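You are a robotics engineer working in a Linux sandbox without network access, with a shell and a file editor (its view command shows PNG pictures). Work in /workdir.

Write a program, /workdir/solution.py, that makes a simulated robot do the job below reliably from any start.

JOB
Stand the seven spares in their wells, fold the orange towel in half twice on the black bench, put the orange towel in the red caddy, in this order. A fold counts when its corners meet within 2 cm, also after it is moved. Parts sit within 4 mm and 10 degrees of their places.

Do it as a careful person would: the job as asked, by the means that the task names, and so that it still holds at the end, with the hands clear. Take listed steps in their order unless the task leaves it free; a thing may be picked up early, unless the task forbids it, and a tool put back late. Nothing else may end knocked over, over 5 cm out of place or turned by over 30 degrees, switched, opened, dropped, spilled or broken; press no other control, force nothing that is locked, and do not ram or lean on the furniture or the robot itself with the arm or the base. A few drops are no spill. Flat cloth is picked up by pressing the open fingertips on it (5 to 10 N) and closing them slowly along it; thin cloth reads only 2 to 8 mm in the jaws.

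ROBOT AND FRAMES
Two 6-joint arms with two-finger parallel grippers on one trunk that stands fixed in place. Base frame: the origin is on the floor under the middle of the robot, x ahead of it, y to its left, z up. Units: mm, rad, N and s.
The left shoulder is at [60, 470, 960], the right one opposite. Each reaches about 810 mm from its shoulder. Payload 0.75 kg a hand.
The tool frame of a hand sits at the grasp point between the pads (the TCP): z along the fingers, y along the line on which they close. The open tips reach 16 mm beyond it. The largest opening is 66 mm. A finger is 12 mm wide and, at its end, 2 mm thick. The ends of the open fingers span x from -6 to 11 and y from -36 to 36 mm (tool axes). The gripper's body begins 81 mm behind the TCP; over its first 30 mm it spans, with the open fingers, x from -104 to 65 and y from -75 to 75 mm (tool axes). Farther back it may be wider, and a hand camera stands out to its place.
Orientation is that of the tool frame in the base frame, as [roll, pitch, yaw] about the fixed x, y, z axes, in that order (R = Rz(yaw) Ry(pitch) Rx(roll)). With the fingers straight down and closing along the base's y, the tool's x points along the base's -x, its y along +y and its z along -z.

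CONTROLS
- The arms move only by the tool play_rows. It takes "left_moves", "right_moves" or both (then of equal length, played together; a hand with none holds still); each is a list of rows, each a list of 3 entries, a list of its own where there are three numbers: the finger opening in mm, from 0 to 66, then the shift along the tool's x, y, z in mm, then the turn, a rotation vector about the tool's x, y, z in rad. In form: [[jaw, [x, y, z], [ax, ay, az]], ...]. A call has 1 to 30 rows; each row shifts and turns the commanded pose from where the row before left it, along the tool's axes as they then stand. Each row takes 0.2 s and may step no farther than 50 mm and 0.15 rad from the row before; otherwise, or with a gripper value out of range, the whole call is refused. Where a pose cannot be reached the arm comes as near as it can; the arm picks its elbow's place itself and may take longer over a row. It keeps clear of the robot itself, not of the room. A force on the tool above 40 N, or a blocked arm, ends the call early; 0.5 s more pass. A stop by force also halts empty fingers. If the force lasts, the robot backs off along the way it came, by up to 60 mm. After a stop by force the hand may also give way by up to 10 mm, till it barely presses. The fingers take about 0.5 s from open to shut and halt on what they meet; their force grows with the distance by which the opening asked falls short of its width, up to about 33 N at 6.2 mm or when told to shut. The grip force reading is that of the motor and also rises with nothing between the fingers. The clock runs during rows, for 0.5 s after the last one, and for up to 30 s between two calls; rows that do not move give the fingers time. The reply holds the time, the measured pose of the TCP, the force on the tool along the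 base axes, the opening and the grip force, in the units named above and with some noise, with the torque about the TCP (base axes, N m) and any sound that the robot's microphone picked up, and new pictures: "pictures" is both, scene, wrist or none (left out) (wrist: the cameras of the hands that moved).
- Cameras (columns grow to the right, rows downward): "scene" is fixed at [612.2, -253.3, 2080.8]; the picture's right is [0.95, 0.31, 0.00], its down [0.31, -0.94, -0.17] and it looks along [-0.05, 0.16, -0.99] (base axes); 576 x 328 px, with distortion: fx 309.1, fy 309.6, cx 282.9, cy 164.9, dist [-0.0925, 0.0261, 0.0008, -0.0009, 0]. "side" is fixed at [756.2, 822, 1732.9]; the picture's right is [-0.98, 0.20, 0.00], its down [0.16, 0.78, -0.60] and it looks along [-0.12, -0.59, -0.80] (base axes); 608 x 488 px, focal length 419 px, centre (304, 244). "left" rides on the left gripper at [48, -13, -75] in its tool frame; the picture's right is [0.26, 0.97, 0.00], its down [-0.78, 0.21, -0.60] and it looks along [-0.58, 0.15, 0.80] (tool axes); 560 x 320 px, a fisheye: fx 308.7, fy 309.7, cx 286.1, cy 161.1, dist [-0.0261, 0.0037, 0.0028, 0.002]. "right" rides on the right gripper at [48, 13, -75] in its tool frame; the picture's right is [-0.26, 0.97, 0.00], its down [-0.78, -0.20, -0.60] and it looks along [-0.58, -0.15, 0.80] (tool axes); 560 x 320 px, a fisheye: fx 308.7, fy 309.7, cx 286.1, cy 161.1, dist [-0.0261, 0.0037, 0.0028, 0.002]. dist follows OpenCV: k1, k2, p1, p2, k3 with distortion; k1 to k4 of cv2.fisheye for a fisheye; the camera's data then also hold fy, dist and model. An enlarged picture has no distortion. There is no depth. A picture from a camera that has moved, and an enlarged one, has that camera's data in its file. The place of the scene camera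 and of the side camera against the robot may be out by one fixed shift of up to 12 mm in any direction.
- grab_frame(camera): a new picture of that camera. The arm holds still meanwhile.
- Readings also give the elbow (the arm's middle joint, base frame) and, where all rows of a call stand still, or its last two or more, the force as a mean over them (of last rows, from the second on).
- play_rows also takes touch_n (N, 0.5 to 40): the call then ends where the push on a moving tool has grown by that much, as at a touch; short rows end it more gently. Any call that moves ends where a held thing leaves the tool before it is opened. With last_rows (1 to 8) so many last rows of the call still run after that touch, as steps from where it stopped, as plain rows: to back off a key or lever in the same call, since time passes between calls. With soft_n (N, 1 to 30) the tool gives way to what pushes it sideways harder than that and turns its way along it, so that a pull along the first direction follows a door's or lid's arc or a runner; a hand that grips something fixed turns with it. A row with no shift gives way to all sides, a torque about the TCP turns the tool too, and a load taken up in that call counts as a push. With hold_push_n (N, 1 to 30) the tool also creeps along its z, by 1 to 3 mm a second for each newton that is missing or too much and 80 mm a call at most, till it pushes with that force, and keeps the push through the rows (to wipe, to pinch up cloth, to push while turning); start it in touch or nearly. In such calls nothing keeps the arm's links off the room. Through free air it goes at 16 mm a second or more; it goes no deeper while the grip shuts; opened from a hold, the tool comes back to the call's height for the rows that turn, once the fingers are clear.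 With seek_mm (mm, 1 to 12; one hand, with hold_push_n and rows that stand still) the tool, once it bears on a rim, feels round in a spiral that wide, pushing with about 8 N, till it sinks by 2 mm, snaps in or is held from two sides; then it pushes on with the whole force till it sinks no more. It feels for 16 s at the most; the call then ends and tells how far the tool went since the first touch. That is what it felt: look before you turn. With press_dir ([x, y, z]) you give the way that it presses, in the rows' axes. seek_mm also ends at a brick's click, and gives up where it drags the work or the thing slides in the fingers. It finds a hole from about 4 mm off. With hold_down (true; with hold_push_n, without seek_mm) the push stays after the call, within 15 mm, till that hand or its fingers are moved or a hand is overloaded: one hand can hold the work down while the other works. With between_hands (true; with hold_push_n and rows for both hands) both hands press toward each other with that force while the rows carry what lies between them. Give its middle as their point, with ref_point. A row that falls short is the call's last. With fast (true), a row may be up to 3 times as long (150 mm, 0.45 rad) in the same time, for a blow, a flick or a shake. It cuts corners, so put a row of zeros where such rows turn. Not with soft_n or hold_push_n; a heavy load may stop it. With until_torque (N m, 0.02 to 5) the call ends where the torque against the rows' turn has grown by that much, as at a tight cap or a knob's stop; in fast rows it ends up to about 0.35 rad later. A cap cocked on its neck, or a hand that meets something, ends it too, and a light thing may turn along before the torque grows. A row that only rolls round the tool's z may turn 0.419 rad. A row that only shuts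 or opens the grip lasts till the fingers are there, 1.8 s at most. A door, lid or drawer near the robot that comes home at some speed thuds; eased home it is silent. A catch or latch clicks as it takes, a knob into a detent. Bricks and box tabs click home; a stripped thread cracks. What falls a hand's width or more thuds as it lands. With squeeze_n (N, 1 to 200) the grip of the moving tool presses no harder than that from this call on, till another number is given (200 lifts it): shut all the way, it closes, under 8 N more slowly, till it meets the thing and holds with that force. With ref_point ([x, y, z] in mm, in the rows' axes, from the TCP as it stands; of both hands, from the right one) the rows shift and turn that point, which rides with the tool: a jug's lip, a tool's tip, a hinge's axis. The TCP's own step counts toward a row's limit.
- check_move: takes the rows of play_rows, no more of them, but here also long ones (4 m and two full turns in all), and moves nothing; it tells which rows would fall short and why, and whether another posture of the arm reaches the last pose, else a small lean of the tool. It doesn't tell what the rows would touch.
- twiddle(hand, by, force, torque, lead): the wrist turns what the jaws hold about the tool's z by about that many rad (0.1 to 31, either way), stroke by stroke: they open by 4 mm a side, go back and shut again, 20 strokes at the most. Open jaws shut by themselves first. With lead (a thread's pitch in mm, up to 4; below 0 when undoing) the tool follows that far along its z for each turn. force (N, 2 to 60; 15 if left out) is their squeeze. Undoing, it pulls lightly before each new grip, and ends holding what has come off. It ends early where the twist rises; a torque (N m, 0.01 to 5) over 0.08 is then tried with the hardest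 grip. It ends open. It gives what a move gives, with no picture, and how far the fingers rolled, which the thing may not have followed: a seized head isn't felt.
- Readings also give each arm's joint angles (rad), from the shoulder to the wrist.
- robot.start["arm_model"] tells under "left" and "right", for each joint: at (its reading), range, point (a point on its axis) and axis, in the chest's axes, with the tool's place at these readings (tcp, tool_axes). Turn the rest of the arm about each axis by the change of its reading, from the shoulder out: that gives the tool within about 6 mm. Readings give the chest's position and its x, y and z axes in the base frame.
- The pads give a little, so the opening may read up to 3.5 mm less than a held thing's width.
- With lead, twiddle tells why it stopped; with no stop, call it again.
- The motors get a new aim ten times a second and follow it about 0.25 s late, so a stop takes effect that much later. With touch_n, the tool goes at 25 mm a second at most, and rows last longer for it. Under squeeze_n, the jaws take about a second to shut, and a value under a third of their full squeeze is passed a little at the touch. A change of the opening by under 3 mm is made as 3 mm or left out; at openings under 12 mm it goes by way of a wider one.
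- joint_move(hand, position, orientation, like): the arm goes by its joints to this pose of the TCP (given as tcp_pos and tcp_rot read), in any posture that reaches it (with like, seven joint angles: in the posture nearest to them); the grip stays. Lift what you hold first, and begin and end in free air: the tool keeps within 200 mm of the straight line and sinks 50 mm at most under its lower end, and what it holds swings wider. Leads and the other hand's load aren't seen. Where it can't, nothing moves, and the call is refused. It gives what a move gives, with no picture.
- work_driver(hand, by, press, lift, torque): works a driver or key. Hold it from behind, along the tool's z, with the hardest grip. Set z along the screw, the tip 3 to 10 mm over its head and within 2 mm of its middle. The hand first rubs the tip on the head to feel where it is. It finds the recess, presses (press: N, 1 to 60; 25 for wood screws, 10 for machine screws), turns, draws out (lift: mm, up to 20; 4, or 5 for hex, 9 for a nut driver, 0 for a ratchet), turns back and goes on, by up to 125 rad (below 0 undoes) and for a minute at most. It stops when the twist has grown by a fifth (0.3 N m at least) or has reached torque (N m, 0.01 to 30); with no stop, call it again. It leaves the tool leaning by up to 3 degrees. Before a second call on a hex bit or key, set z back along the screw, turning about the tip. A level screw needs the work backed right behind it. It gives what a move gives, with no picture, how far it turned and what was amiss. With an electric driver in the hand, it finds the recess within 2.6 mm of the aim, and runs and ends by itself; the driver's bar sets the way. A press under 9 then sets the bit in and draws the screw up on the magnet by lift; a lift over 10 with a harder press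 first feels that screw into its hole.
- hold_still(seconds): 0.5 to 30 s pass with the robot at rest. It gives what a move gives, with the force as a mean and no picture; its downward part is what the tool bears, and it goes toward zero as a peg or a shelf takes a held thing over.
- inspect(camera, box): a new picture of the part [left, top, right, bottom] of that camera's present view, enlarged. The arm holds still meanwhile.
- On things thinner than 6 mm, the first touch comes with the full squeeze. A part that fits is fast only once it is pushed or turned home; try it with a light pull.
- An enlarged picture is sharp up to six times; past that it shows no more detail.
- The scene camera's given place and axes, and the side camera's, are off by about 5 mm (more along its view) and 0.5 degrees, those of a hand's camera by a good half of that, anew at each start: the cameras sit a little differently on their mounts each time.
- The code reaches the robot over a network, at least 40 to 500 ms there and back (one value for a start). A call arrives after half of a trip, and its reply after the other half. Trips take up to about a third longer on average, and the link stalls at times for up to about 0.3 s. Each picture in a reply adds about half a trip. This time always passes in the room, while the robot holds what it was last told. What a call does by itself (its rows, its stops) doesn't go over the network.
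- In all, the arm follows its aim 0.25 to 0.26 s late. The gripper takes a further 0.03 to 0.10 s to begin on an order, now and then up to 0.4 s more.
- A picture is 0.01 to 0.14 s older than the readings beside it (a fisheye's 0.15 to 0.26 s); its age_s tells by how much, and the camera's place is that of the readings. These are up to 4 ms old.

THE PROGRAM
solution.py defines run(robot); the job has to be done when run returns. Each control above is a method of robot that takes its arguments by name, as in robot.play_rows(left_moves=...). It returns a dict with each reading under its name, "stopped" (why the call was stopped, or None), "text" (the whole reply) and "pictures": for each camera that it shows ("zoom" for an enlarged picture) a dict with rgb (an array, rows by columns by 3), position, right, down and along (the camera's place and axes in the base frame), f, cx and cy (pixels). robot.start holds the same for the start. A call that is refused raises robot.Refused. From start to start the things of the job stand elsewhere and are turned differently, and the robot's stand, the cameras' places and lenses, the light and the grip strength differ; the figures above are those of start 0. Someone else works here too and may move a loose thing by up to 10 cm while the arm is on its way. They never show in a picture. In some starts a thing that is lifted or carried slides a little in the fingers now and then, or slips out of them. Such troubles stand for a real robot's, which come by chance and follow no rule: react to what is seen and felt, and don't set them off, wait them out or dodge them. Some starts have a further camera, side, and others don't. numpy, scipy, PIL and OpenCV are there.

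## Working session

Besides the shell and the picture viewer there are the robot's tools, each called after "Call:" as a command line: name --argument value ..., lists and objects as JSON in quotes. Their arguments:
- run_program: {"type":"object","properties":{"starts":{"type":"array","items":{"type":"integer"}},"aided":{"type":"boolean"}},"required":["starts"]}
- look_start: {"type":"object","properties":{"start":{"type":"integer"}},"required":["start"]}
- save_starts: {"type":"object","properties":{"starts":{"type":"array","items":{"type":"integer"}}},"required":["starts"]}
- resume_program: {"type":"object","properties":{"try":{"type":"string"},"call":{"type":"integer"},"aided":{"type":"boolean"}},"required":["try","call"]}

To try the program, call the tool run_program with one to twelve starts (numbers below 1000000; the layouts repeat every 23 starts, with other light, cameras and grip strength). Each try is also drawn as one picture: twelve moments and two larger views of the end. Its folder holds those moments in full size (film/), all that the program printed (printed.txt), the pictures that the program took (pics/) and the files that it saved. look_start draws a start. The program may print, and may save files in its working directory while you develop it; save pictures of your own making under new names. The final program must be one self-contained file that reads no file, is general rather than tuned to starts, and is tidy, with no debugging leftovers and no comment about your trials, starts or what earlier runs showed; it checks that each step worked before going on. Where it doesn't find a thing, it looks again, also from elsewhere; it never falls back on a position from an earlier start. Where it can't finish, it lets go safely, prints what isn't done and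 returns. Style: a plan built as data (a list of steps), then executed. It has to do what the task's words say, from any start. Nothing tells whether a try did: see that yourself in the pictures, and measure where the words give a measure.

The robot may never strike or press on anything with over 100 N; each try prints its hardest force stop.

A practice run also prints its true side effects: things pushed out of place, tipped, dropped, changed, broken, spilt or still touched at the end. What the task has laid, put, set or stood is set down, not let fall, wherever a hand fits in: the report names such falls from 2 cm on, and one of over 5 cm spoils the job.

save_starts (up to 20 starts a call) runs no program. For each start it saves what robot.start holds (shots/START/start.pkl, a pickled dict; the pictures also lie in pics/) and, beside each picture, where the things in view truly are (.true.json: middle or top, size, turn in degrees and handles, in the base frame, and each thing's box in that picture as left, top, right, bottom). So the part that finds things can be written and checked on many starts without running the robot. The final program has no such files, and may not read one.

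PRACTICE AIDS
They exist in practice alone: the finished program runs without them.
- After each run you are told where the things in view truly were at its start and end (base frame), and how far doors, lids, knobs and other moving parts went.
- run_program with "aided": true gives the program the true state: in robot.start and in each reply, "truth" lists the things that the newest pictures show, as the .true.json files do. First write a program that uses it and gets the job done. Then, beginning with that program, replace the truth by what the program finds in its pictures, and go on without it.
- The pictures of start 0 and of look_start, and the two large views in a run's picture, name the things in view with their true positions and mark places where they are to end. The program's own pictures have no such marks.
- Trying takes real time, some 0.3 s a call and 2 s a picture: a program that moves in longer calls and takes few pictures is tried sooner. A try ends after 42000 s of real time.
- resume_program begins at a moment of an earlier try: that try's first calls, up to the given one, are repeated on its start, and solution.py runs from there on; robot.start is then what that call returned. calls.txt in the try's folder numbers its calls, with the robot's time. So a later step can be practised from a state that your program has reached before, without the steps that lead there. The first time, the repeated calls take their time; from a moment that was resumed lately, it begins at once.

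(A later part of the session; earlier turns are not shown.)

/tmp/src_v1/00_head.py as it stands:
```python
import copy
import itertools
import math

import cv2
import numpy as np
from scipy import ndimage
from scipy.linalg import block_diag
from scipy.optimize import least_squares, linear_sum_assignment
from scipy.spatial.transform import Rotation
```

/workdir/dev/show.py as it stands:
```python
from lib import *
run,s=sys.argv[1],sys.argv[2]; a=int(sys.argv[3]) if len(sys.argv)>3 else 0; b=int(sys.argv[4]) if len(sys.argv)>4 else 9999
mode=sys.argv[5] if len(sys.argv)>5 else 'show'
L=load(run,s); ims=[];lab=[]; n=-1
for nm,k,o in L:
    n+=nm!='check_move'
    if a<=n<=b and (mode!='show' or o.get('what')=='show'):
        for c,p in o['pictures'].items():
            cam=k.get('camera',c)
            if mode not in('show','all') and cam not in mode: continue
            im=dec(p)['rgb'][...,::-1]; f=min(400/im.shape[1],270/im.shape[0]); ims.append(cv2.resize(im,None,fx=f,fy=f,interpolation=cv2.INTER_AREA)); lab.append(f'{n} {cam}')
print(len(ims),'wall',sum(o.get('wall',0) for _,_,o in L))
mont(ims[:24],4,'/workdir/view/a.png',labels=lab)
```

View /workdir/view/a.png

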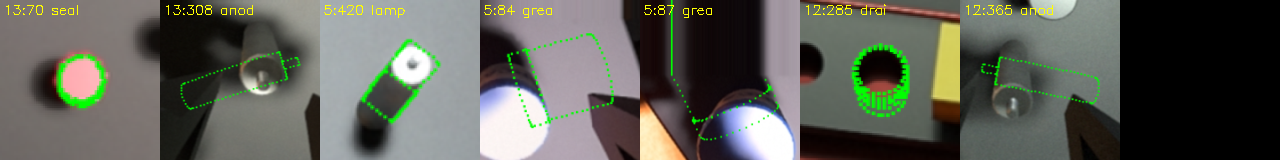

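```bash
cd /workdir && ls && wc -l src/*.py dev/*.py | tail -80 && cat mk.sh n.sh
```

```text
__pycache__
dev
mk.sh
n.sh
pics
runs
shots
solution.py
src
start0
view
    15 src/00_head.py
   168 src/10_geometry.py
   143 src/20_edges.py
   104 src/30_caddy.py
   148 src/35_spares.py
   130 src/37_spotting.py
   151 src/38_cloth.py
    43 src/40_fingers.py
    62 src/50_kinematics.py
   126 src/60_survey.py
   290 src/70_rig.py
   138 src/80_scene.py
   105 src/82_stock.py
   124 src/84_hops.py
   286 src/86_handling.py
    37 src/95_plan.py
    19 dev/dry.py
    15 dev/ed.py
    18 dev/fits.py
    15 dev/kin0.py
    65 dev/lib.py
    14 dev/mont.py
    13 dev/show.py
    11 dev/sum.py
    23 dev/t1.py
    14 dev/t10.py
    25 dev/t11.py
    30 dev/t12.py
    12 dev/t13.py
    15 dev/t14.py
    20 dev/t15.py
    12 dev/t16.py
    12 dev/t2.py
    10 dev/t20.py
    12 dev/t21.py
    18 dev/t22.py
    14 dev/t23.py
    19 dev/t24.py
    14 dev/t25.py
    26 dev/t26.py
    17 dev/t27.py
    17 dev/t28.py
    21 dev/t29.py
     6 dev/t3.py
    25 dev/t30.py
     8 dev/t31.py
    30 dev/t4.py
    26 dev/t5.py
    35 dev/t6.py
    33 dev/t7.py
    35 dev/t7b.py
    23 dev/t8.py
    13 dev/t9.py
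    25 dev/x1.py
    35 dev/x2.py
    23 dev/x3.py
    15 dev/x4.py
    25 dev/x5.py
    15 dev/x6.py
    22 dev/x7.py
    10 dev/x8.py
    24 dev/x9.py
    79 dev/x_base.py
   127 dev/x_towel.py
    18 dev/y1.py
     9 dev/y2.py
  3232 total
#!/bin/bash
cd /workdir; cat src/*.py dev/x_base.py dev/$1 > solution.py; python3 -m py_compile solution.py
#!/bin/bash
d=$(ls -d /workdir/runs/${1:-}* | tail -1); echo $d; sed 's/  */ /g' $d/notes.txt | cut -c1-${2:-170}; tail -3 $d/printed.txt | cut -c1-200
rm -f /workdir/view/a.png; b=$(basename $d); cd /workdir/dev; python3 show.py ${b%%_*} ${b##*start}
```

```bash
cd /workdir && cat src/00_head.py src/10_geometry.py src/20_edges.py
```

```text
import collections
import contextlib
import copy
import functools
import itertools
import math
import re

import cv2
import numpy as np
from scipy import ndimage
from scipy.linalg import block_diag
from scipy.optimize import least_squares, linear_sum_assignment
from scipy.spatial.transform import Rotation

# ---------------------------------------------------------------- geometry

UP = np.array([0.0, 0.0, 1.0])


def turn(vector):
    """Rotation matrix of a rotation vector."""
    return cv2.Rodrigues(np.asarray(vector, float))[0]


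def turn_of(matrix):
    """Rotation vector of a rotation matrix."""
    return Rotation.from_matrix(matrix).as_rotvec()


def about_z(angle):
    c, s = math.cos(angle), math.sin(angle)
    return np.array([[c, -s, 0.0], [s, c, 0.0], [0.0, 0.0, 1.0]])


def unit(v):
    v = np.asarray(v, float)
    return v / (np.linalg.norm(v, axis=-1, keepdims=True) + 1e-12)


def length(v):
    return float(np.linalg.norm(v))


def wrap(angle, period=2 * math.pi):
    return (angle + period / 2) % period - period / 2


def heading(v):
    return math.atan2(v[1], v[0])


def level(angle):
    """Horizontal unit vector with this heading."""
    return np.array([math.cos(angle), math.sin(angle), 0.0])


def at_height(point, z):
    return np.array([point[0], point[1], z], float)


class Pose:
    """A rigid transform: position p in mm and rotation matrix R."""

    def __init__(self, p=(0, 0, 0), R=None):
        self.p = np.array(p, float)
        self.R = np.eye(3) if R is None else np.array(R, float)

    def __mul__(self, other):
        return Pose(self.R @ other.p + self.p, self.R @ other.R)

    def __call__(self, points):
        return np.asarray(points, float) @ self.R.T + self.p

    def inverse(self):
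        return Pose(-self.R.T @ self.p, self.R.T)

    def shifted(self, by):
        return Pose(self.p + by, self.R)

    def nudged(self, six):
        """Shifted by six[:3] and turned about its own origin by six[3:], in the outer axes."""
        return Pose(self.p + six[:3], turn(six[3:]) @ self.R)

    def minus(self, other):
        """The nudge that takes the other pose to this one."""
        return np.concatenate([self.p - other.p, turn_of(self.R @ other.R.T)])

    def toward(self, other, part):
        return self.nudged(other.minus(self) * part)


class View:
    """A picture with its lens and the pose of its camera."""

    def __init__(self, picture):
        self.rgb = np.ascontiguousarray(picture["rgb"])
        axes = np.column_stack([picture["right"], picture["down"], picture["along"]])
        self.pose = Pose(picture["position"], Rotation.from_matrix(axes).as_matrix())
        self.focal = np.array([picture["f"], picture.get("fy", picture["f"])], float)
        self.centre = np.array([picture["cx"], picture["cy"]], float) - 0.5
        self.model = picture.get("model")
        self.dist = np.array(picture.get("dist", np.zeros(5)), float)
        self.size = np.array(self.rgb.shape[1::-1])

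    def lens(self, local):
        """Pixels of points given in the camera's axes."""
        x, y, z = np.moveaxis(np.asarray(local, float), -1, 0)
        k = self.dist
        if self.model == "fisheye":
            r = np.hypot(x, y) + 1e-9
            angle = np.arctan2(r, z)
            a2 = np.minimum(angle, 1.6) ** 2
            scale = angle * (1 + a2 * (k[0] + a2 * (k[1] + a2 * (k[2] + a2 * k[3])))) / r
            u, v = x * scale, y * scale
        else:
            z = np.maximum(z, 1e-3)
            u, v = x / z, y / z
            if self.model:
                r2 = np.minimum(u * u + v * v, 4.0)
                scale = 1 + r2 * (k[0] + r2 * (k[1] + r2 * k[4]))
                u, v = (u * scale + 2 * k[2] * u * v + k[3] * (r2 + 2 * u * u),
                        v * scale + k[2] * (r2 + 2 * v * v) + 2 * k[3] * u * v)
        return np.stack([u, v], -1) * self.focal + self.centre

    def pixels(self, points):
        return self.lens((np.asarray(points, float) - self.pose.p) @ self.pose.R)

    def rays(self, pixels):
        flat = ((np.asarray(pixels, float) - self.centre) / self.focal).reshape(-1, 1, 2)
        if self.model == "fisheye":
            flat = cv2.fisheye.undistortPoints(flat, np.eye(3), self.dist[:4])
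        elif self.model:
            flat = cv2.undistortPoints(flat, np.eye(3), self.dist)
        local = np.column_stack([flat.reshape(-1, 2), np.ones(len(flat))])
        return unit(local @ self.pose.R.T).reshape(np.shape(pixels)[:-1] + (3,))

    def on_plane(self, pixels, z):
        """Where the rays through these pixels meet the level plane at height z."""
        rays = self.rays(pixels)
        return self.pose.p + rays * ((z - self.pose.p[2]) / rays[..., 2:])

    def holds(self, pixels, margin=0):
        return np.all((pixels >= margin) & (pixels <= self.size - 1 - margin), axis=-1)


def per_view(function):
    """Keeps with a picture what the function makes of it."""
    @functools.wraps(function)
    def remembered(view, *arguments):
        known, key = vars(view).setdefault("known", {}), (function.__name__, *arguments)
        if key not in known:
            known[key] = function(view, *arguments)
        return known[key]
    return remembered


def stitched(views):
    """One picture out of several enlarged ones from a camera that stands still."""
    whole = copy.copy(views[0])
    whole.focal = np.mean([view.focal for view in views], axis=0)
    corners = np.array([(corner - view.centre) / view.focal for view in views for corner in (0, view.size - 1)])
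    whole.centre = -corners.min(axis=0) * whole.focal
    whole.size = np.ceil(np.ptp(corners, axis=0) * whole.focal).astype(int)
    total = np.zeros((*whole.size[::-1], 4), np.float32)
    for view in views:
        scale = whole.focal / view.focal
        weight = np.outer(*[np.minimum(np.arange(n), np.arange(n)[::-1]) for n in view.size[::-1]]) ** 2.0
        layer = np.dstack([view.rgb * weight[..., None], weight]).astype(np.float32)
        total += cv2.warpAffine(layer, np.column_stack([np.diag(scale), whole.centre - scale * view.centre]),
                                tuple(whole.size.tolist()))
    covered = total[..., 3:] > 0
    whole.rgb = np.where(covered, total[..., :3] / np.maximum(total[..., 3:], 1e-9), 0).round().astype(np.uint8)
    whole.hidden = cv2.dilate((~covered).astype(np.uint8), np.ones((13, 13)))
    return whole


def sample(image, pixels):
    """Bilinear samples of an image at a 2-D array of pixels."""
    pixels = np.asarray(pixels, np.float32)
    return cv2.remap(image, pixels[..., 0], pixels[..., 1], cv2.INTER_LINEAR, borderMode=cv2.BORDER_REPLICATE)


# ---------------------------------------------------------------- fitting outlines to pictures

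GAMMA = 1.8


@per_view
def tones(view):
    """The picture as lightness and two colour contrasts, in nearly linear light."""
    r, g, b = np.moveaxis((((np.arange(256, dtype=np.float32) + 12) / 255) ** GAMMA)[view.rgb], -1, 0)
    return cv2.GaussianBlur(np.dstack([(r + g + b) / 3, 0.8 * (r - g), 0.4 * (r + g) - 0.8 * b]), (0, 0), 0.7)


def step_power(step, light):
    """How clearly a step in the tones stands out from the grain, from 0 to 1."""
    grey = 255 * light ** (1 / GAMMA)
    power = np.maximum(step * grey / (GAMMA * light) - 0.8, 0) * 100 / (grey + 30)
    return power / (power + 4.0)


def redness(rgb):
    """How much of each pixel is the caddy's red, from 0 to 1."""
    r, g, b = np.moveaxis(cv2.GaussianBlur(rgb, (0, 0), 0.8).astype(np.float32), -1, 0)
    return np.clip(((r - np.maximum(g, b) - 0.8 * np.maximum(g - b, 0)) / (r + 25) - 0.08) / 0.15, 0, 1)


def in_sight(view, pixels, margin=3):
    """Which pixels lie in the picture and aren't hidden by the fingers."""
    ok = view.holds(pixels, margin)
    hidden = getattr(view, "hidden", None)
    if hidden is not None:
        at = np.clip(np.round(pixels), 0, view.size - 1).astype(int)
        ok &= hidden[at[..., 1], at[..., 0]] == 0
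    return ok


def line_edge(a, b, step):
    a, b = np.asarray(a, float), np.asarray(b, float)
    n = max(1, int(round(length(b - a) / step)))
    return a + np.outer((np.arange(n) + 0.5) / n, b - a), np.tile(unit(b - a), (n, 1))


def ring_edge(centre, radius, step):
    a = np.linspace(0, 2 * math.pi, max(8, int(2 * math.pi * radius / step)), endpoint=False)
    return (centre + radius * np.column_stack([np.cos(a), np.sin(a), 0 * a]),
            np.column_stack([-np.sin(a), np.cos(a), 0 * a]))


def joined(edges):
    return tuple(np.concatenate(column) for column in zip(*edges))


class EdgeProbe:
    """The steps in a picture found across a model's projected edges."""

    CHOICES = 4

    def __init__(self, view, points, tangents, reach):
        pixels = view.pixels(points)
        along = unit(view.pixels(points + 0.2 * tangents) - pixels)
        self.seen = in_sight(view, pixels)
        self.origin, self.normal = pixels, np.column_stack([-along[:, 1], along[:, 0]])
        offsets = np.arange(-reach - 1.5, reach + 1.6, 0.5)
        grid = pixels[:, None] + self.normal[:, None] * offsets[:, None]
        strips = [sample(tones(view), grid + along[:, None] * s) for s in (-1.5, 0.0, 1.5)]
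        profile = sum(strips) / 3
        across = np.linalg.norm(profile[:, 2:] - profile[:, :-2], axis=-1)
        aslant = np.linalg.norm(strips[2] - strips[0], axis=-1)[:, 1:-1] / 3
        before, here, after = across[:, :-2], across[:, 1:-1], across[:, 2:]
        peak = (here >= before) & (here > after) & in_sight(view, grid[:, 2:-2])
        power = peak * step_power(here - 1.2 * aslant[:, 1:-1], profile[:, 2:-2, 0])
        best = np.argsort(-power, axis=1)[:, :self.CHOICES]
        fine = offsets[2:-2] + 0.25 * (after - before) / np.maximum(2 * here - before - after, 1e-6)
        self.offset = np.clip(np.take_along_axis(fine, best, 1), -reach - 1, reach + 1)
        self.power = np.take_along_axis(power, best, 1) * self.seen[:, None]

    def gaps(self, pixels):
        return np.sum((pixels - self.origin) * self.normal, axis=1)

    def pull(self, pixels, blur):
        """For each point, the offset that the steps near it ask for, and how firmly."""
        weight = self.power * np.exp(-0.5 * ((self.offset - self.gaps(pixels)[:, None]) / blur) ** 2)
        best = np.argmax(weight, axis=1)[:, None]
        return np.take_along_axis(self.offset, best, 1)[:, 0], np.take_along_axis(weight, best, 1)[:, 0]


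class Fit:
    """The pose that lays a model's edges on the steps in a picture.

    edges(eye) gives the model's points and tangents as seen from a place in the model's axes.
    freedom holds, column by column, one standard deviation of each nudge that the anchor may take.
    """

    PROBE = np.array([0.01, 0.01, 0.01, 1e-4, 1e-4, 1e-4])

    def __init__(self, view, edges, anchor, freedom, reaches=(8, 4, 2.5), guess=None):
        x = np.linalg.lstsq(freedom, (guess or anchor).minus(anchor), rcond=None)[0]
        for reach in reaches:
            pose = anchor.nudged(freedom @ x)
            points, tangents = edges(pose.inverse()(view.pose.p))
            probe = EdgeProbe(view, pose(points), tangents @ pose.R.T, reach)
            for blur in (reach * 0.6, reach * 0.4, reach * 0.3):
                pose = anchor.nudged(freedom @ x)
                pixels = view.pixels(pose(points))
                goal, weight = probe.pull(pixels, blur)
                gap = probe.gaps(pixels)
                slope = np.column_stack([probe.gaps(view.pixels(pose.nudged(step)(points))) - gap
                                         for step in np.diag(self.PROBE)]) / self.PROBE
                firm = slope.T * weight / (2 * blur) ** 2
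                self.firmness, self.push = firm @ slope, firm @ (goal - gap)
                normal = np.eye(len(x)) + freedom.T @ self.firmness @ freedom
                step = np.linalg.solve(normal, freedom.T @ self.push - x)
                x = x + step
        self.view, self.pose = view, anchor.nudged(freedom @ x)
        self.push = self.push - self.firmness @ freedom @ step
        self.share = float(probe.seen.mean())
        self.score = float(weight.sum() / max(probe.seen.sum(), 20))
        self.spread = freedom @ np.linalg.inv(normal) @ freedom.T
        self.strain = length(x)


def loose(x=0.0, y=0.0, z=0.0, tilt=0.0, spin=0.0):
    """Freedom for a Fit: standard deviations in mm and rad along the base axes."""
    sigma = np.array([x, y, z, tilt, tilt, spin])
    return np.diag(sigma)[:, sigma > 0]


def best_nudge(view, image, points, weights, anchor, freedom, rounds=6, count=400):
    """Random search for the pose at which the weighted samples of an image at a model's points sum highest."""
    random = np.random.default_rng(0)
    arms, size = points @ anchor.R.T, freedom.shape[1]
    mean, root = np.zeros(size), 1.3 * np.eye(size)
    for _ in range(rounds):
        x = mean + random.standard_normal((count, size)) @ root.T
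        x[0] = mean
        six = x @ freedom.T
        moved = anchor.p + six[:, None, :3] + arms @ Rotation.from_rotvec(six[:, 3:]).as_matrix().transpose(0, 2, 1)
        pixels = view.pixels(moved)
        score = (sample(image, pixels) * in_sight(view, pixels)) @ weights - 0.002 * np.sum(x * x, axis=1)
        elite = x[np.argsort(-score)[:count // 12]]
        mean, root = elite.mean(axis=0), np.linalg.cholesky(1.3 * np.cov(elite.T) + 1e-6 * np.eye(size))
    return anchor.nudged(freedom @ mean)
```

```bash
cd /workdir && cat src/30_caddy.py src/35_spares.py src/37_spotting.py
```

```text
# ---------------------------------------------------------------- the caddy
# Its axes: origin on the bench under its middle, x along the row of wells toward the widest, y toward that row.

CADDY_HALF = np.array([170.0, 150.0])
CADDY_FLOOR, RACK_TOP, CADDY_RIM, RIM_RADIUS = 4.0, 25.0, 30.0, 1.25
RACK_EDGE, WELL_ROW, WELL_DEPTH = 75.0, 110.5, RACK_TOP - CADDY_FLOOR
WELLS = {  # place along the row, then the half width or the half sides
    "lamp carton": (-141.0, (12.0, 12.0)),
    "sealant stick": (-97.0, (14.0,)),
    "anode rod": (-54.0, (12.0,)),
    "drain valve": (-9.0, (15.0,)),
    "thermostat carton": (38.0, (14.0, 23.0)),
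    "descaler bottle": (85.0, (18.0,)),
    "grease pot": (138.0, (22.0,)),
}
CORNER_SIGNS = np.array([[1, 1], [-1, 1], [-1, -1], [1, -1]], float)


def well_mouth(name):
    return np.array([WELLS[name][0], WELL_ROW, RACK_TOP])


def well_edges(name, step=3.5):
    mouth, half = well_mouth(name), WELLS[name][1]
    if len(half) == 1:
        return ring_edge(mouth, half[0], step)
    corners = mouth + np.column_stack([CORNER_SIGNS * half, np.zeros(4)])
    return joined([line_edge(corners[i - 1], corners[i], step) for i in range(4)])


def caddy_edges(eye):
    """The wells' mouths, the rack's edge and the outline of the rim."""
    edges = [well_edges(name) for name in WELLS]
    edges.append(line_edge([-158, RACK_EDGE, RACK_TOP], [158, RACK_EDGE, RACK_TOP], 8))
    corners = np.column_stack([CORNER_SIGNS * (CADDY_HALF - RIM_RADIUS), np.full(4, CADDY_RIM - RIM_RADIUS)])
    for i in range(4):
        a, b = corners[i - 1], corners[i]
        points, tangents = line_edge(a + 14 * unit(b - a), b - 14 * unit(b - a), 8)
        outward = np.cross(tangents[0], UP)
        aside = unit(np.cross(tangents, eye - points)) * RIM_RADIUS
        if (eye - a) @ outward < 0:
            edges.append((points + aside, tangents))
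        by_rack = points[:, 1] > RACK_EDGE + 6
        edges.append(((points - aside)[by_rack], tangents[by_rack]))
    return joined(edges)


def caddy_patches(eye):
    """Points on both sides of the borders of the caddy's red, with weights: positive on the red."""
    patches = []

    def add(a, b, weight):
        points = line_edge(a, b, 16)[0]
        patches.append((points, np.full(len(points), weight)))

    for gap in (4, 14):
        for i in range(4):
            a, b = CORNER_SIGNS[i - 1], CORNER_SIGNS[i]
            outward = (a + b) / 2
            near = (eye[:2] - a * CADDY_HALF) @ outward > 0
            add(*[at_height(c * CADDY_HALF + gap * outward, 0 if near else CADDY_RIM) for c in (a, b)], -1.0)
            if outward[1] <= 0:
                ends = [np.minimum(c * (CADDY_HALF - gap), [np.inf, RACK_EDGE - 30]) for c in (a, b)]
                add(*[at_height(end, CADDY_RIM) for end in ends], 1.0)
        for y, z, weight in ((RACK_EDGE + gap, RACK_TOP, -1.0),
                             (RACK_EDGE - gap, CADDY_FLOOR if eye[1] < RACK_EDGE else RACK_TOP, 1.0)):
            add([-160, y, z], [160, y, z], weight)
    points, weights = joined(patches)
    return points, weights / len(weights)


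def fit_caddy(view, anchor, freedom):
    """The best fit of the caddy within this freedom; the row of wells repeats, so shifts along it are tried."""
    best = Fit(view, caddy_edges, anchor, freedom, (8, 4, 2.5, 2))
    if best.score < 0.6 or length(freedom[:3]) > 12:
        patches = caddy_patches(anchor.inverse()(view.pose.p))
        rough = best_nudge(view, redness(view.rgb) * 2 - 1, *patches, anchor, freedom)
        for shift in (0, -7, 7, -14, 14):
            fit = Fit(view, caddy_edges, anchor, freedom, (12, 8, 5, 3, 2), rough * Pose([shift, 0, 0]))
            best = max(best, fit, key=lambda f: f.score)
        best = max(best, Fit(view, caddy_edges, anchor, freedom, (12, 8, 5, 3, 2), best.pose), key=lambda f: f.score)
    return best


def spot_caddy(view):
    """Rough poses of the caddy in an overview, best first; its apparent size gives its height."""
    red = redness(view.rgb)
    count, labels, stats, _ = cv2.connectedComponentsWithStats(
        cv2.morphologyEx((red > 0.5).astype(np.uint8), cv2.MORPH_OPEN, np.ones((5, 5))))
    tray = (2 * CADDY_HALF[0], CADDY_HALF[1] + RACK_EDGE)
    found = []
    for label in 1 + np.argsort(-stats[1:, cv2.CC_STAT_AREA])[:4]:
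        spots = view.on_plane(np.argwhere(labels == label)[:, ::-1], view.pose.p[2] - 1000)
        middle, sides, angle = cv2.minAreaRect(spots[:, :2].astype(np.float32))
        if min(sides) < 60:
            continue
        along = math.radians(angle + 90 * (sides[0] < sides[1]))
        centre = view.pose.p + (at_height(middle, view.pose.p[2] - 1000) - view.pose.p) * tray[0] / max(sides)
        for flip in (0, math.pi):
            guess = Pose(centre, about_z(along + flip)) * Pose([0, CADDY_HALF[1] - tray[1] / 2, -CADDY_RIM])
            found.append(fit_caddy(view, guess, loose(25, 25, 60, spin=0.05)))
    return [fit.pose for fit in sorted(found, key=lambda f: -f.score)]


# ---------------------------------------------------------------- the spares
# A spare's axes: origin in the middle of its foot, z toward its top.

COLOURS = ("blue", "green", "red", "yellow", "pale", "grey")


class Shape:
    """A spare's looks: edges to fit, and surface spots with their colours."""

    clearness = 1.0  # how much of its edges a picture shows
    buried = -1.0  # the height up to which a well hides it

    def in_well(self):
        shape = copy.copy(self)
        shape.buried = WELL_DEPTH + 1
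        return shape

    def middle(self, pose):
        return pose(UP * self.height / 2)

    def top(self, pose):
        return float(pose(self.spots[0])[:, 2].max())

    def rests(self, stances):
        """Its poses on a level surface in these stances, turned every way that looks different."""
        poses = []
        for stance in stances:
            period = self.period(stance)
            count = max(1, int(round(period / math.radians(10 if stance == "lying" else 15))))
            poses += [Pose(R=about_z(period * i / count)) * pose for pose in self.stances[stance] for i in range(count)]
        return poses

    def facing(self, points, eye):
        """Which surface points the shape itself doesn't hide from the eye."""
        ray = points[:, None] + unit(eye - points)[:, None] * np.array([1, 2, 4, 7, 10, 14, 19, 25, 33, 44.0])[:, None]
        return ~self.inside(ray).any(axis=1) & (points[:, 2] > self.buried)

    def edges(self, eye):
        points, tangents = joined([self.creases] + self.flanks(eye))
        shown = self.facing(points, eye)
        return points[shown], tangents[shown]

    def patches(self, eye):
        """The spots in sight, their normals, their colours and their shares of the outline's area."""
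        points, areas, colours = self.spots
        share = np.maximum(np.sum(areas * unit(eye - points), axis=1), 0) * self.facing(points, eye)
        shown = share > 0
        return points[shown], unit(areas[shown]), colours[shown], share[shown] / share.sum()

    def lying(self, roll, lift):
        return Pose([-self.height / 2, 0, lift], turn([0, math.pi / 2, 0]) @ about_z(roll))


class Turned(Shape):
    """A round spare. Each band is (low z, high z, low radius, high radius, colour of its side, colour of its top)."""

    round = True

    def __init__(self, grip_height, *bands, clearness=1.0):
        self.bands, self.grip_height, self.clearness = bands, grip_height, clearness
        self.height, self.radius = bands[-1][1], max(band[2] for band in bands)
        self.half = np.full(2, self.radius)
        rings = {(z, r) for low, high, r0, r1, _, _ in bands for z, r in ((low, r0), (high, r1))}
        self.creases = joined([ring_edge([0, 0, z], r, 3.0) for z, r in sorted(rings)])
        spots = []
        for (low, high, r0, r1, side, top), above in zip(bands, [band[2] for band in bands[1:]] + [0]):
            spots += self.band_spots((r0, low), (r1, high), side)
            if top:
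                spots += self.band_spots((r1, high), (above, high), top)
        self.spots = joined(spots + self.band_spots((0, 0), (bands[0][2], 0), bands[0][4]))
        self.stances = {"standing": [Pose()], "lying": [self.lying(0, self.radius)],
                        "upside down": [Pose([0, 0, self.height], turn([0, math.pi, 0]))]}

    def period(self, stance):
        return 2 * math.pi if stance == "lying" else 0.0

    @staticmethod
    def band_spots(start, end, colour):
        spots = []
        profile, _ = line_edge(start, end, 6)
        dr, dz = np.subtract(end, start) / len(profile)
        for r, z in profile:
            points, tangents = ring_edge([0, 0, z], r, 7)
            areas = (np.cross(tangents, UP) * dz - UP * dr) * 2 * math.pi * r / len(points)
            spots.append((points, areas, np.full(len(points), COLOURS.index(colour))))
        return spots

    def inside(self, points):
        radius = np.interp(points[..., 2], [z for band in self.bands for z in band[:2]],
                           [r for band in self.bands for r in band[2:4]], 0, 0)
        return np.hypot(points[..., 0], points[..., 1]) < radius - 0.15

    def flanks(self, eye):
        lines, away = [], max(length(eye[:2]), 1e-6)
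        for low, high, r0, r1, _, _ in self.bands:
            cosine = (r0 + (r1 - r0) * (eye[2] - low) / (high - low)) / away
            if abs(cosine) < 0.9:
                for side in (-1, 1):
                    out = level(heading(eye) + side * math.acos(cosine))
                    lines.append(line_edge(out * r0 + UP * low, out * r1 + UP * high, 3.0 * length(eye) / away))
        return lines


class Carton(Shape):
    """A box-shaped spare of one colour."""

    round = False

    def __init__(self, grip_height, sides, height, colour):
        self.half, self.height, self.grip_height = np.array(sides) / 2, height, grip_height
        self.radius = length(self.half)
        foot = np.column_stack([CORNER_SIGNS * self.half, np.zeros(4)])
        top = foot + UP * height
        self.creases = joined([line_edge(a, b, 3.0) for i in range(4)
                               for a, b in ((foot[i - 1], foot[i]), (top[i - 1], top[i]), (foot[i], top[i]))])
        faces = [(foot[i - 1], foot[i] - foot[i - 1], UP * height) for i in range(4)]
        faces += [(top[2], top[3] - top[2], top[1] - top[2]), (foot[2], foot[1] - foot[2], foot[3] - foot[2])]
        grid = np.array(list(itertools.product((0.12, 0.37, 0.63, 0.88), repeat=2)))
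        self.spots = joined([(corner + grid @ [a, b], np.tile(np.cross(a, b) / 16, (16, 1)),
                              np.full(16, COLOURS.index(colour))) for corner, a, b in faces])
        self.stances = {"standing": [Pose()], "upside down": [],
                        "lying": [self.lying(0, self.half[0]), self.lying(math.pi / 2, self.half[1])][:len(set(sides))]}

    def period(self, stance):
        return math.pi / 2 if stance == "standing" and self.half[0] == self.half[1] else math.pi

    def inside(self, points):
        return np.all(np.abs(points - UP * self.height / 2) < np.append(self.half, self.height / 2) - 0.05, axis=-1)

    def flanks(self, eye):
        return []


SPARES = {
    "grease pot": Turned(43, (1, 37, 20, 20, "grey", None), (37, 46.8, 21, 21, "blue", "blue")),
    "descaler bottle": Turned(48, (1, 23, 17, 17, "grey", None), (23, 49, 17, 17, "green", None),
                              (49, 55.5, 17, 17, "grey", None), (55.5, 70, 17, 9, "pale", None),
                              (70, 82.8, 10.3, 10.3, "green", "green")),
    "thermostat carton": Carton(48, (26, 44), 70, "yellow"),
    "drain valve": Turned(42, (1, 26, 14, 14, "yellow", None), (26, 38, 14.8, 14.8, "yellow", "yellow"),
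                          (38, 47.5, 3, 3, "yellow", None), (47.5, 53.5, 15, 15, "red", None),
                          (53.5, 56, 15, 13.1, "red", "red"), clearness=0.75),
    "anode rod": Turned(54, (1, 83.2, 11, 11, "grey", "pale"), (83.2, 95.5, 3, 3, "grey", "pale"), clearness=0.85),
    "sealant stick": Turned(46, (1, 52, 13, 13, "red", None), (52, 71, 12.5, 12.5, "grey", "grey")),
    "lamp carton": Carton(42, (22, 22), 55, "blue"),
}


# ---------------------------------------------------------------- spotting the spares in pictures

HUES = {"blue": (218, 35), "green": (150, 45), "red": (0, 26), "yellow": (48, 24)}  # middle and reach, degrees
TOWEL_LIGHT = np.array([1.0, 0.55, 0.25], np.float32)  # the tint of what the towel throws onto upright faces
DIRECTIONS = 8
OVERHEAD_RANGE = 1400.0
LIKELY = 0.28  # likeness from which a spare counts as recognised


def ramp(x, low, high):
    return np.clip((x - low) / (high - low), 0, 1)


@per_view
def balanced(view):
    """The picture scaled, channel by channel, so that the bench's grey is 1."""
    rgb = cv2.GaussianBlur(view.rgb, (0, 0), 0.8).astype(np.float32)
    some = rgb[::5, ::5].reshape(-1, 3)
    some = np.vstack([some[(some.min(axis=1) > 35) & (some.max(axis=1) < 235)], [100, 100, 100]])
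    casts, cast = np.log(some / some.mean(axis=1, keepdims=True)), np.zeros(3)
    for within in (0.25, 0.12):
        distance = np.linalg.norm(casts - cast, axis=1)
        greys = distance <= max(within, distance.min())
        cast = np.median(casts[greys], axis=0)
    return rgb / (np.exp(cast) * np.median(some[greys])).astype(np.float32)


@per_view
def rarity(view):
    """For each pixel of an overview, how far its colour is too rare to be that of the towel or the caddy."""
    bins = tuple(np.moveaxis(cv2.GaussianBlur(view.rgb, (0, 0), 1.5) // 8, -1, 0))
    counts = np.bincount(np.ravel_multi_index(bins, (32,) * 3).ravel(), minlength=32 ** 3).reshape((32,) * 3)
    area = 27 * ndimage.uniform_filter(counts.astype(float), 3) * (OVERHEAD_RANGE / view.focal[0]) ** 2
    return 1 - 0.7 * ramp(area, 2500, 5000).astype(np.float32)[bins]


def colour_agreement(rgb, colours, rare):
    """How well balanced pixels agree with these of the COLOURS; glare half agrees with all."""
    hue, saturation, value = np.moveaxis(cv2.cvtColor(rgb, cv2.COLOR_RGB2HSV), -1, 0)
    saturation = saturation * value / (value + 0.12)
    grey, bright = ramp(saturation, 0.45, 0.2), ramp(value, 1.1, 1.6)
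    middle, reach = np.array([HUES.get(colour, (0, 1)) for colour in COLOURS])[colours].T
    agrees = ramp(np.abs(wrap(hue - middle, 360)), reach, reach / 2) * ramp(saturation, 0.06, 0.2)
    agrees = np.select([colours == COLOURS.index("grey"), colours == COLOURS.index("pale")],
                       [grey, grey * (0.5 + 0.5 * bright)], np.maximum(agrees, 0.6 * ramp(saturation, 0.25, 0.12) * bright))
    return agrees * rare


@per_view
def edge_maps(view, slack):
    """For each direction, how strong an edge runs that way within slack pixels of each pixel."""
    picture = tones(view)
    dx, dy = (cv2.Sobel(picture, -1, *order) / 4 for order in ((1, 0), (0, 1)))
    xx, yy, xy = (np.sum(a * b, axis=2) for a, b in ((dx, dx), (dy, dy), (dx, dy)))
    power = step_power(np.sqrt(np.hypot(xx - yy, 2 * xy)), picture[..., 0])
    double = np.arctan2(-2 * xy, yy - xx)
    disc = cv2.getStructuringElement(cv2.MORPH_ELLIPSE, (2 * slack + 1, 2 * slack + 1))
    return np.array([cv2.dilate(power * ramp(np.cos(double - 2 * math.pi * i / DIRECTIONS), 0.55, 0.9), disc)
                     for i in range(DIRECTIONS)])


def colour_match(view, shape, pose, shifts=np.zeros((1, 3))):
    """How well the picture shows each of a spare's colours in its place, for each shift of its pose."""
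    points, normals, colours, shares = shape.patches(pose.inverse()(view.pose.p))
    pixels, upright = view.pixels(pose(points) + shifts[:, None]), normals @ pose.R[2] < 0.6
    rgb, seen, rare = sample(balanced(view), pixels), in_sight(view, pixels), 1.0
    if view.source[0] == "scene":
        rare = np.where(rgb[..., 0] > np.maximum(1.55 * rgb[..., 2], 0.9), sample(rarity(view), pixels), 1)
    agrees = colour_agreement(rgb, colours, rare)
    for tint in (0.5, 1.0):
        agrees = np.maximum(agrees, 0.7 * upright * colour_agreement(rgb / TOWEL_LIGHT ** tint, colours, rare))
    kinds = 2 * colours + upright
    parts = (kinds[:, None] == np.unique(kinds)) * shares[:, None]
    areas = seen @ parts + 1e-9
    weights = np.sqrt(areas)
    return np.exp(np.sum(weights * np.log(0.05 + (agrees * seen) @ parts / areas), axis=1) / weights.sum(axis=1))


def edge_match(view, maps, shape, pose, shifts):
    """How well the picture shows a spare's edges, for each shift of its pose."""
    points, tangents = (column[::2] for column in shape.edges(pose.inverse()(view.pose.p)))
    along = view.pixels(pose(points + tangents)) - view.pixels(pose(points))
    layers = np.round(np.arctan2(along[:, 1], along[:, 0]) * DIRECTIONS / math.pi).astype(int) % DIRECTIONS
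    pixels = view.pixels(pose(points) + shifts[:, None])
    at, seen = np.clip(np.round(pixels), 0, view.size - 1).astype(int), in_sight(view, pixels)
    return np.sum(maps[layers, at[..., 1], at[..., 0]] * seen, axis=1) / np.maximum(seen.sum(axis=1), 0.7 * len(points))


def fit_spare(view, shape, anchor, freedom):
    """The best fit of a spare near where it is expected, with its likeness by edges and colours."""
    scale = view.focal[0] / length(anchor.p - view.pose.p)
    reaches = [reach for reach in (24, 14, 8, 5) if reach < 2 * scale * length(freedom[:2])] + [4, 2.5]
    fit = Fit(view, shape.edges, anchor, freedom, reaches)
    fit.colour = float(colour_match(view, shape, fit.pose)[0])
    fit.likeness = fit.score * fit.colour * min(fit.share / 0.6, 1) / shape.clearness
    return fit


def spot_spare(view, shape, places, stances, count=4):
    """The best fits of a spare that rests in one of these stances on any of these places, best first."""
    found, pixels = [], view.pixels(places + 25 * UP)
    places, pixels = places[view.holds(pixels)], pixels[view.holds(pixels)]
    if len(places) == 0:
        return []
    far = float(np.median(np.linalg.norm(places - view.pose.p, axis=1)))
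    slack = int(np.clip(round(1.6 * view.focal[0] / far), 1, 5))
    maps = edge_maps(view, slack)
    busy = cv2.blur(np.sort(maps[:, ::3, ::3], axis=0)[-1] ** 2, (9 * slack, 9 * slack))
    places = places[busy[(pixels[:, 1] / 3).astype(int), (pixels[:, 0] / 3).astype(int)] > 0.06]
    cells = np.floor(places[:, :2] / min(far / 6, 100)) @ [1, 1000]
    for cell in np.unique(cells):
        middle = places[cells == cell].mean(axis=0)
        shifts = places[cells == cell] - middle
        for rest in shape.rests(stances):
            pose = rest.shifted(middle)
            scores = edge_match(view, maps, shape, pose, shifts)
            best = np.argsort(-scores)[:12]
            if scores[best[0]] > 0.3:
                scores = scores[best] * colour_match(view, shape, pose, shifts[best])
                found.append((scores.max(), pose.shifted(shifts[best[np.argmax(scores)]])))
    fits = []
    for _, pose in sorted(found, key=lambda f: -f[0]):
        if sum(length(shape.middle(pose) - shape.middle(fit.pose)) < 20 for fit in fits) < 2:
            freedom = carried(pose.p - shape.middle(pose)) @ loose(2.5, 2.5, 1.5, 0.02, 0.1)
            fits.append(fit_spare(view, shape, pose, freedom))
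            if len(fits) == 2 * count:
                break
    return sorted(fits, key=lambda fit: -fit.likeness)
```

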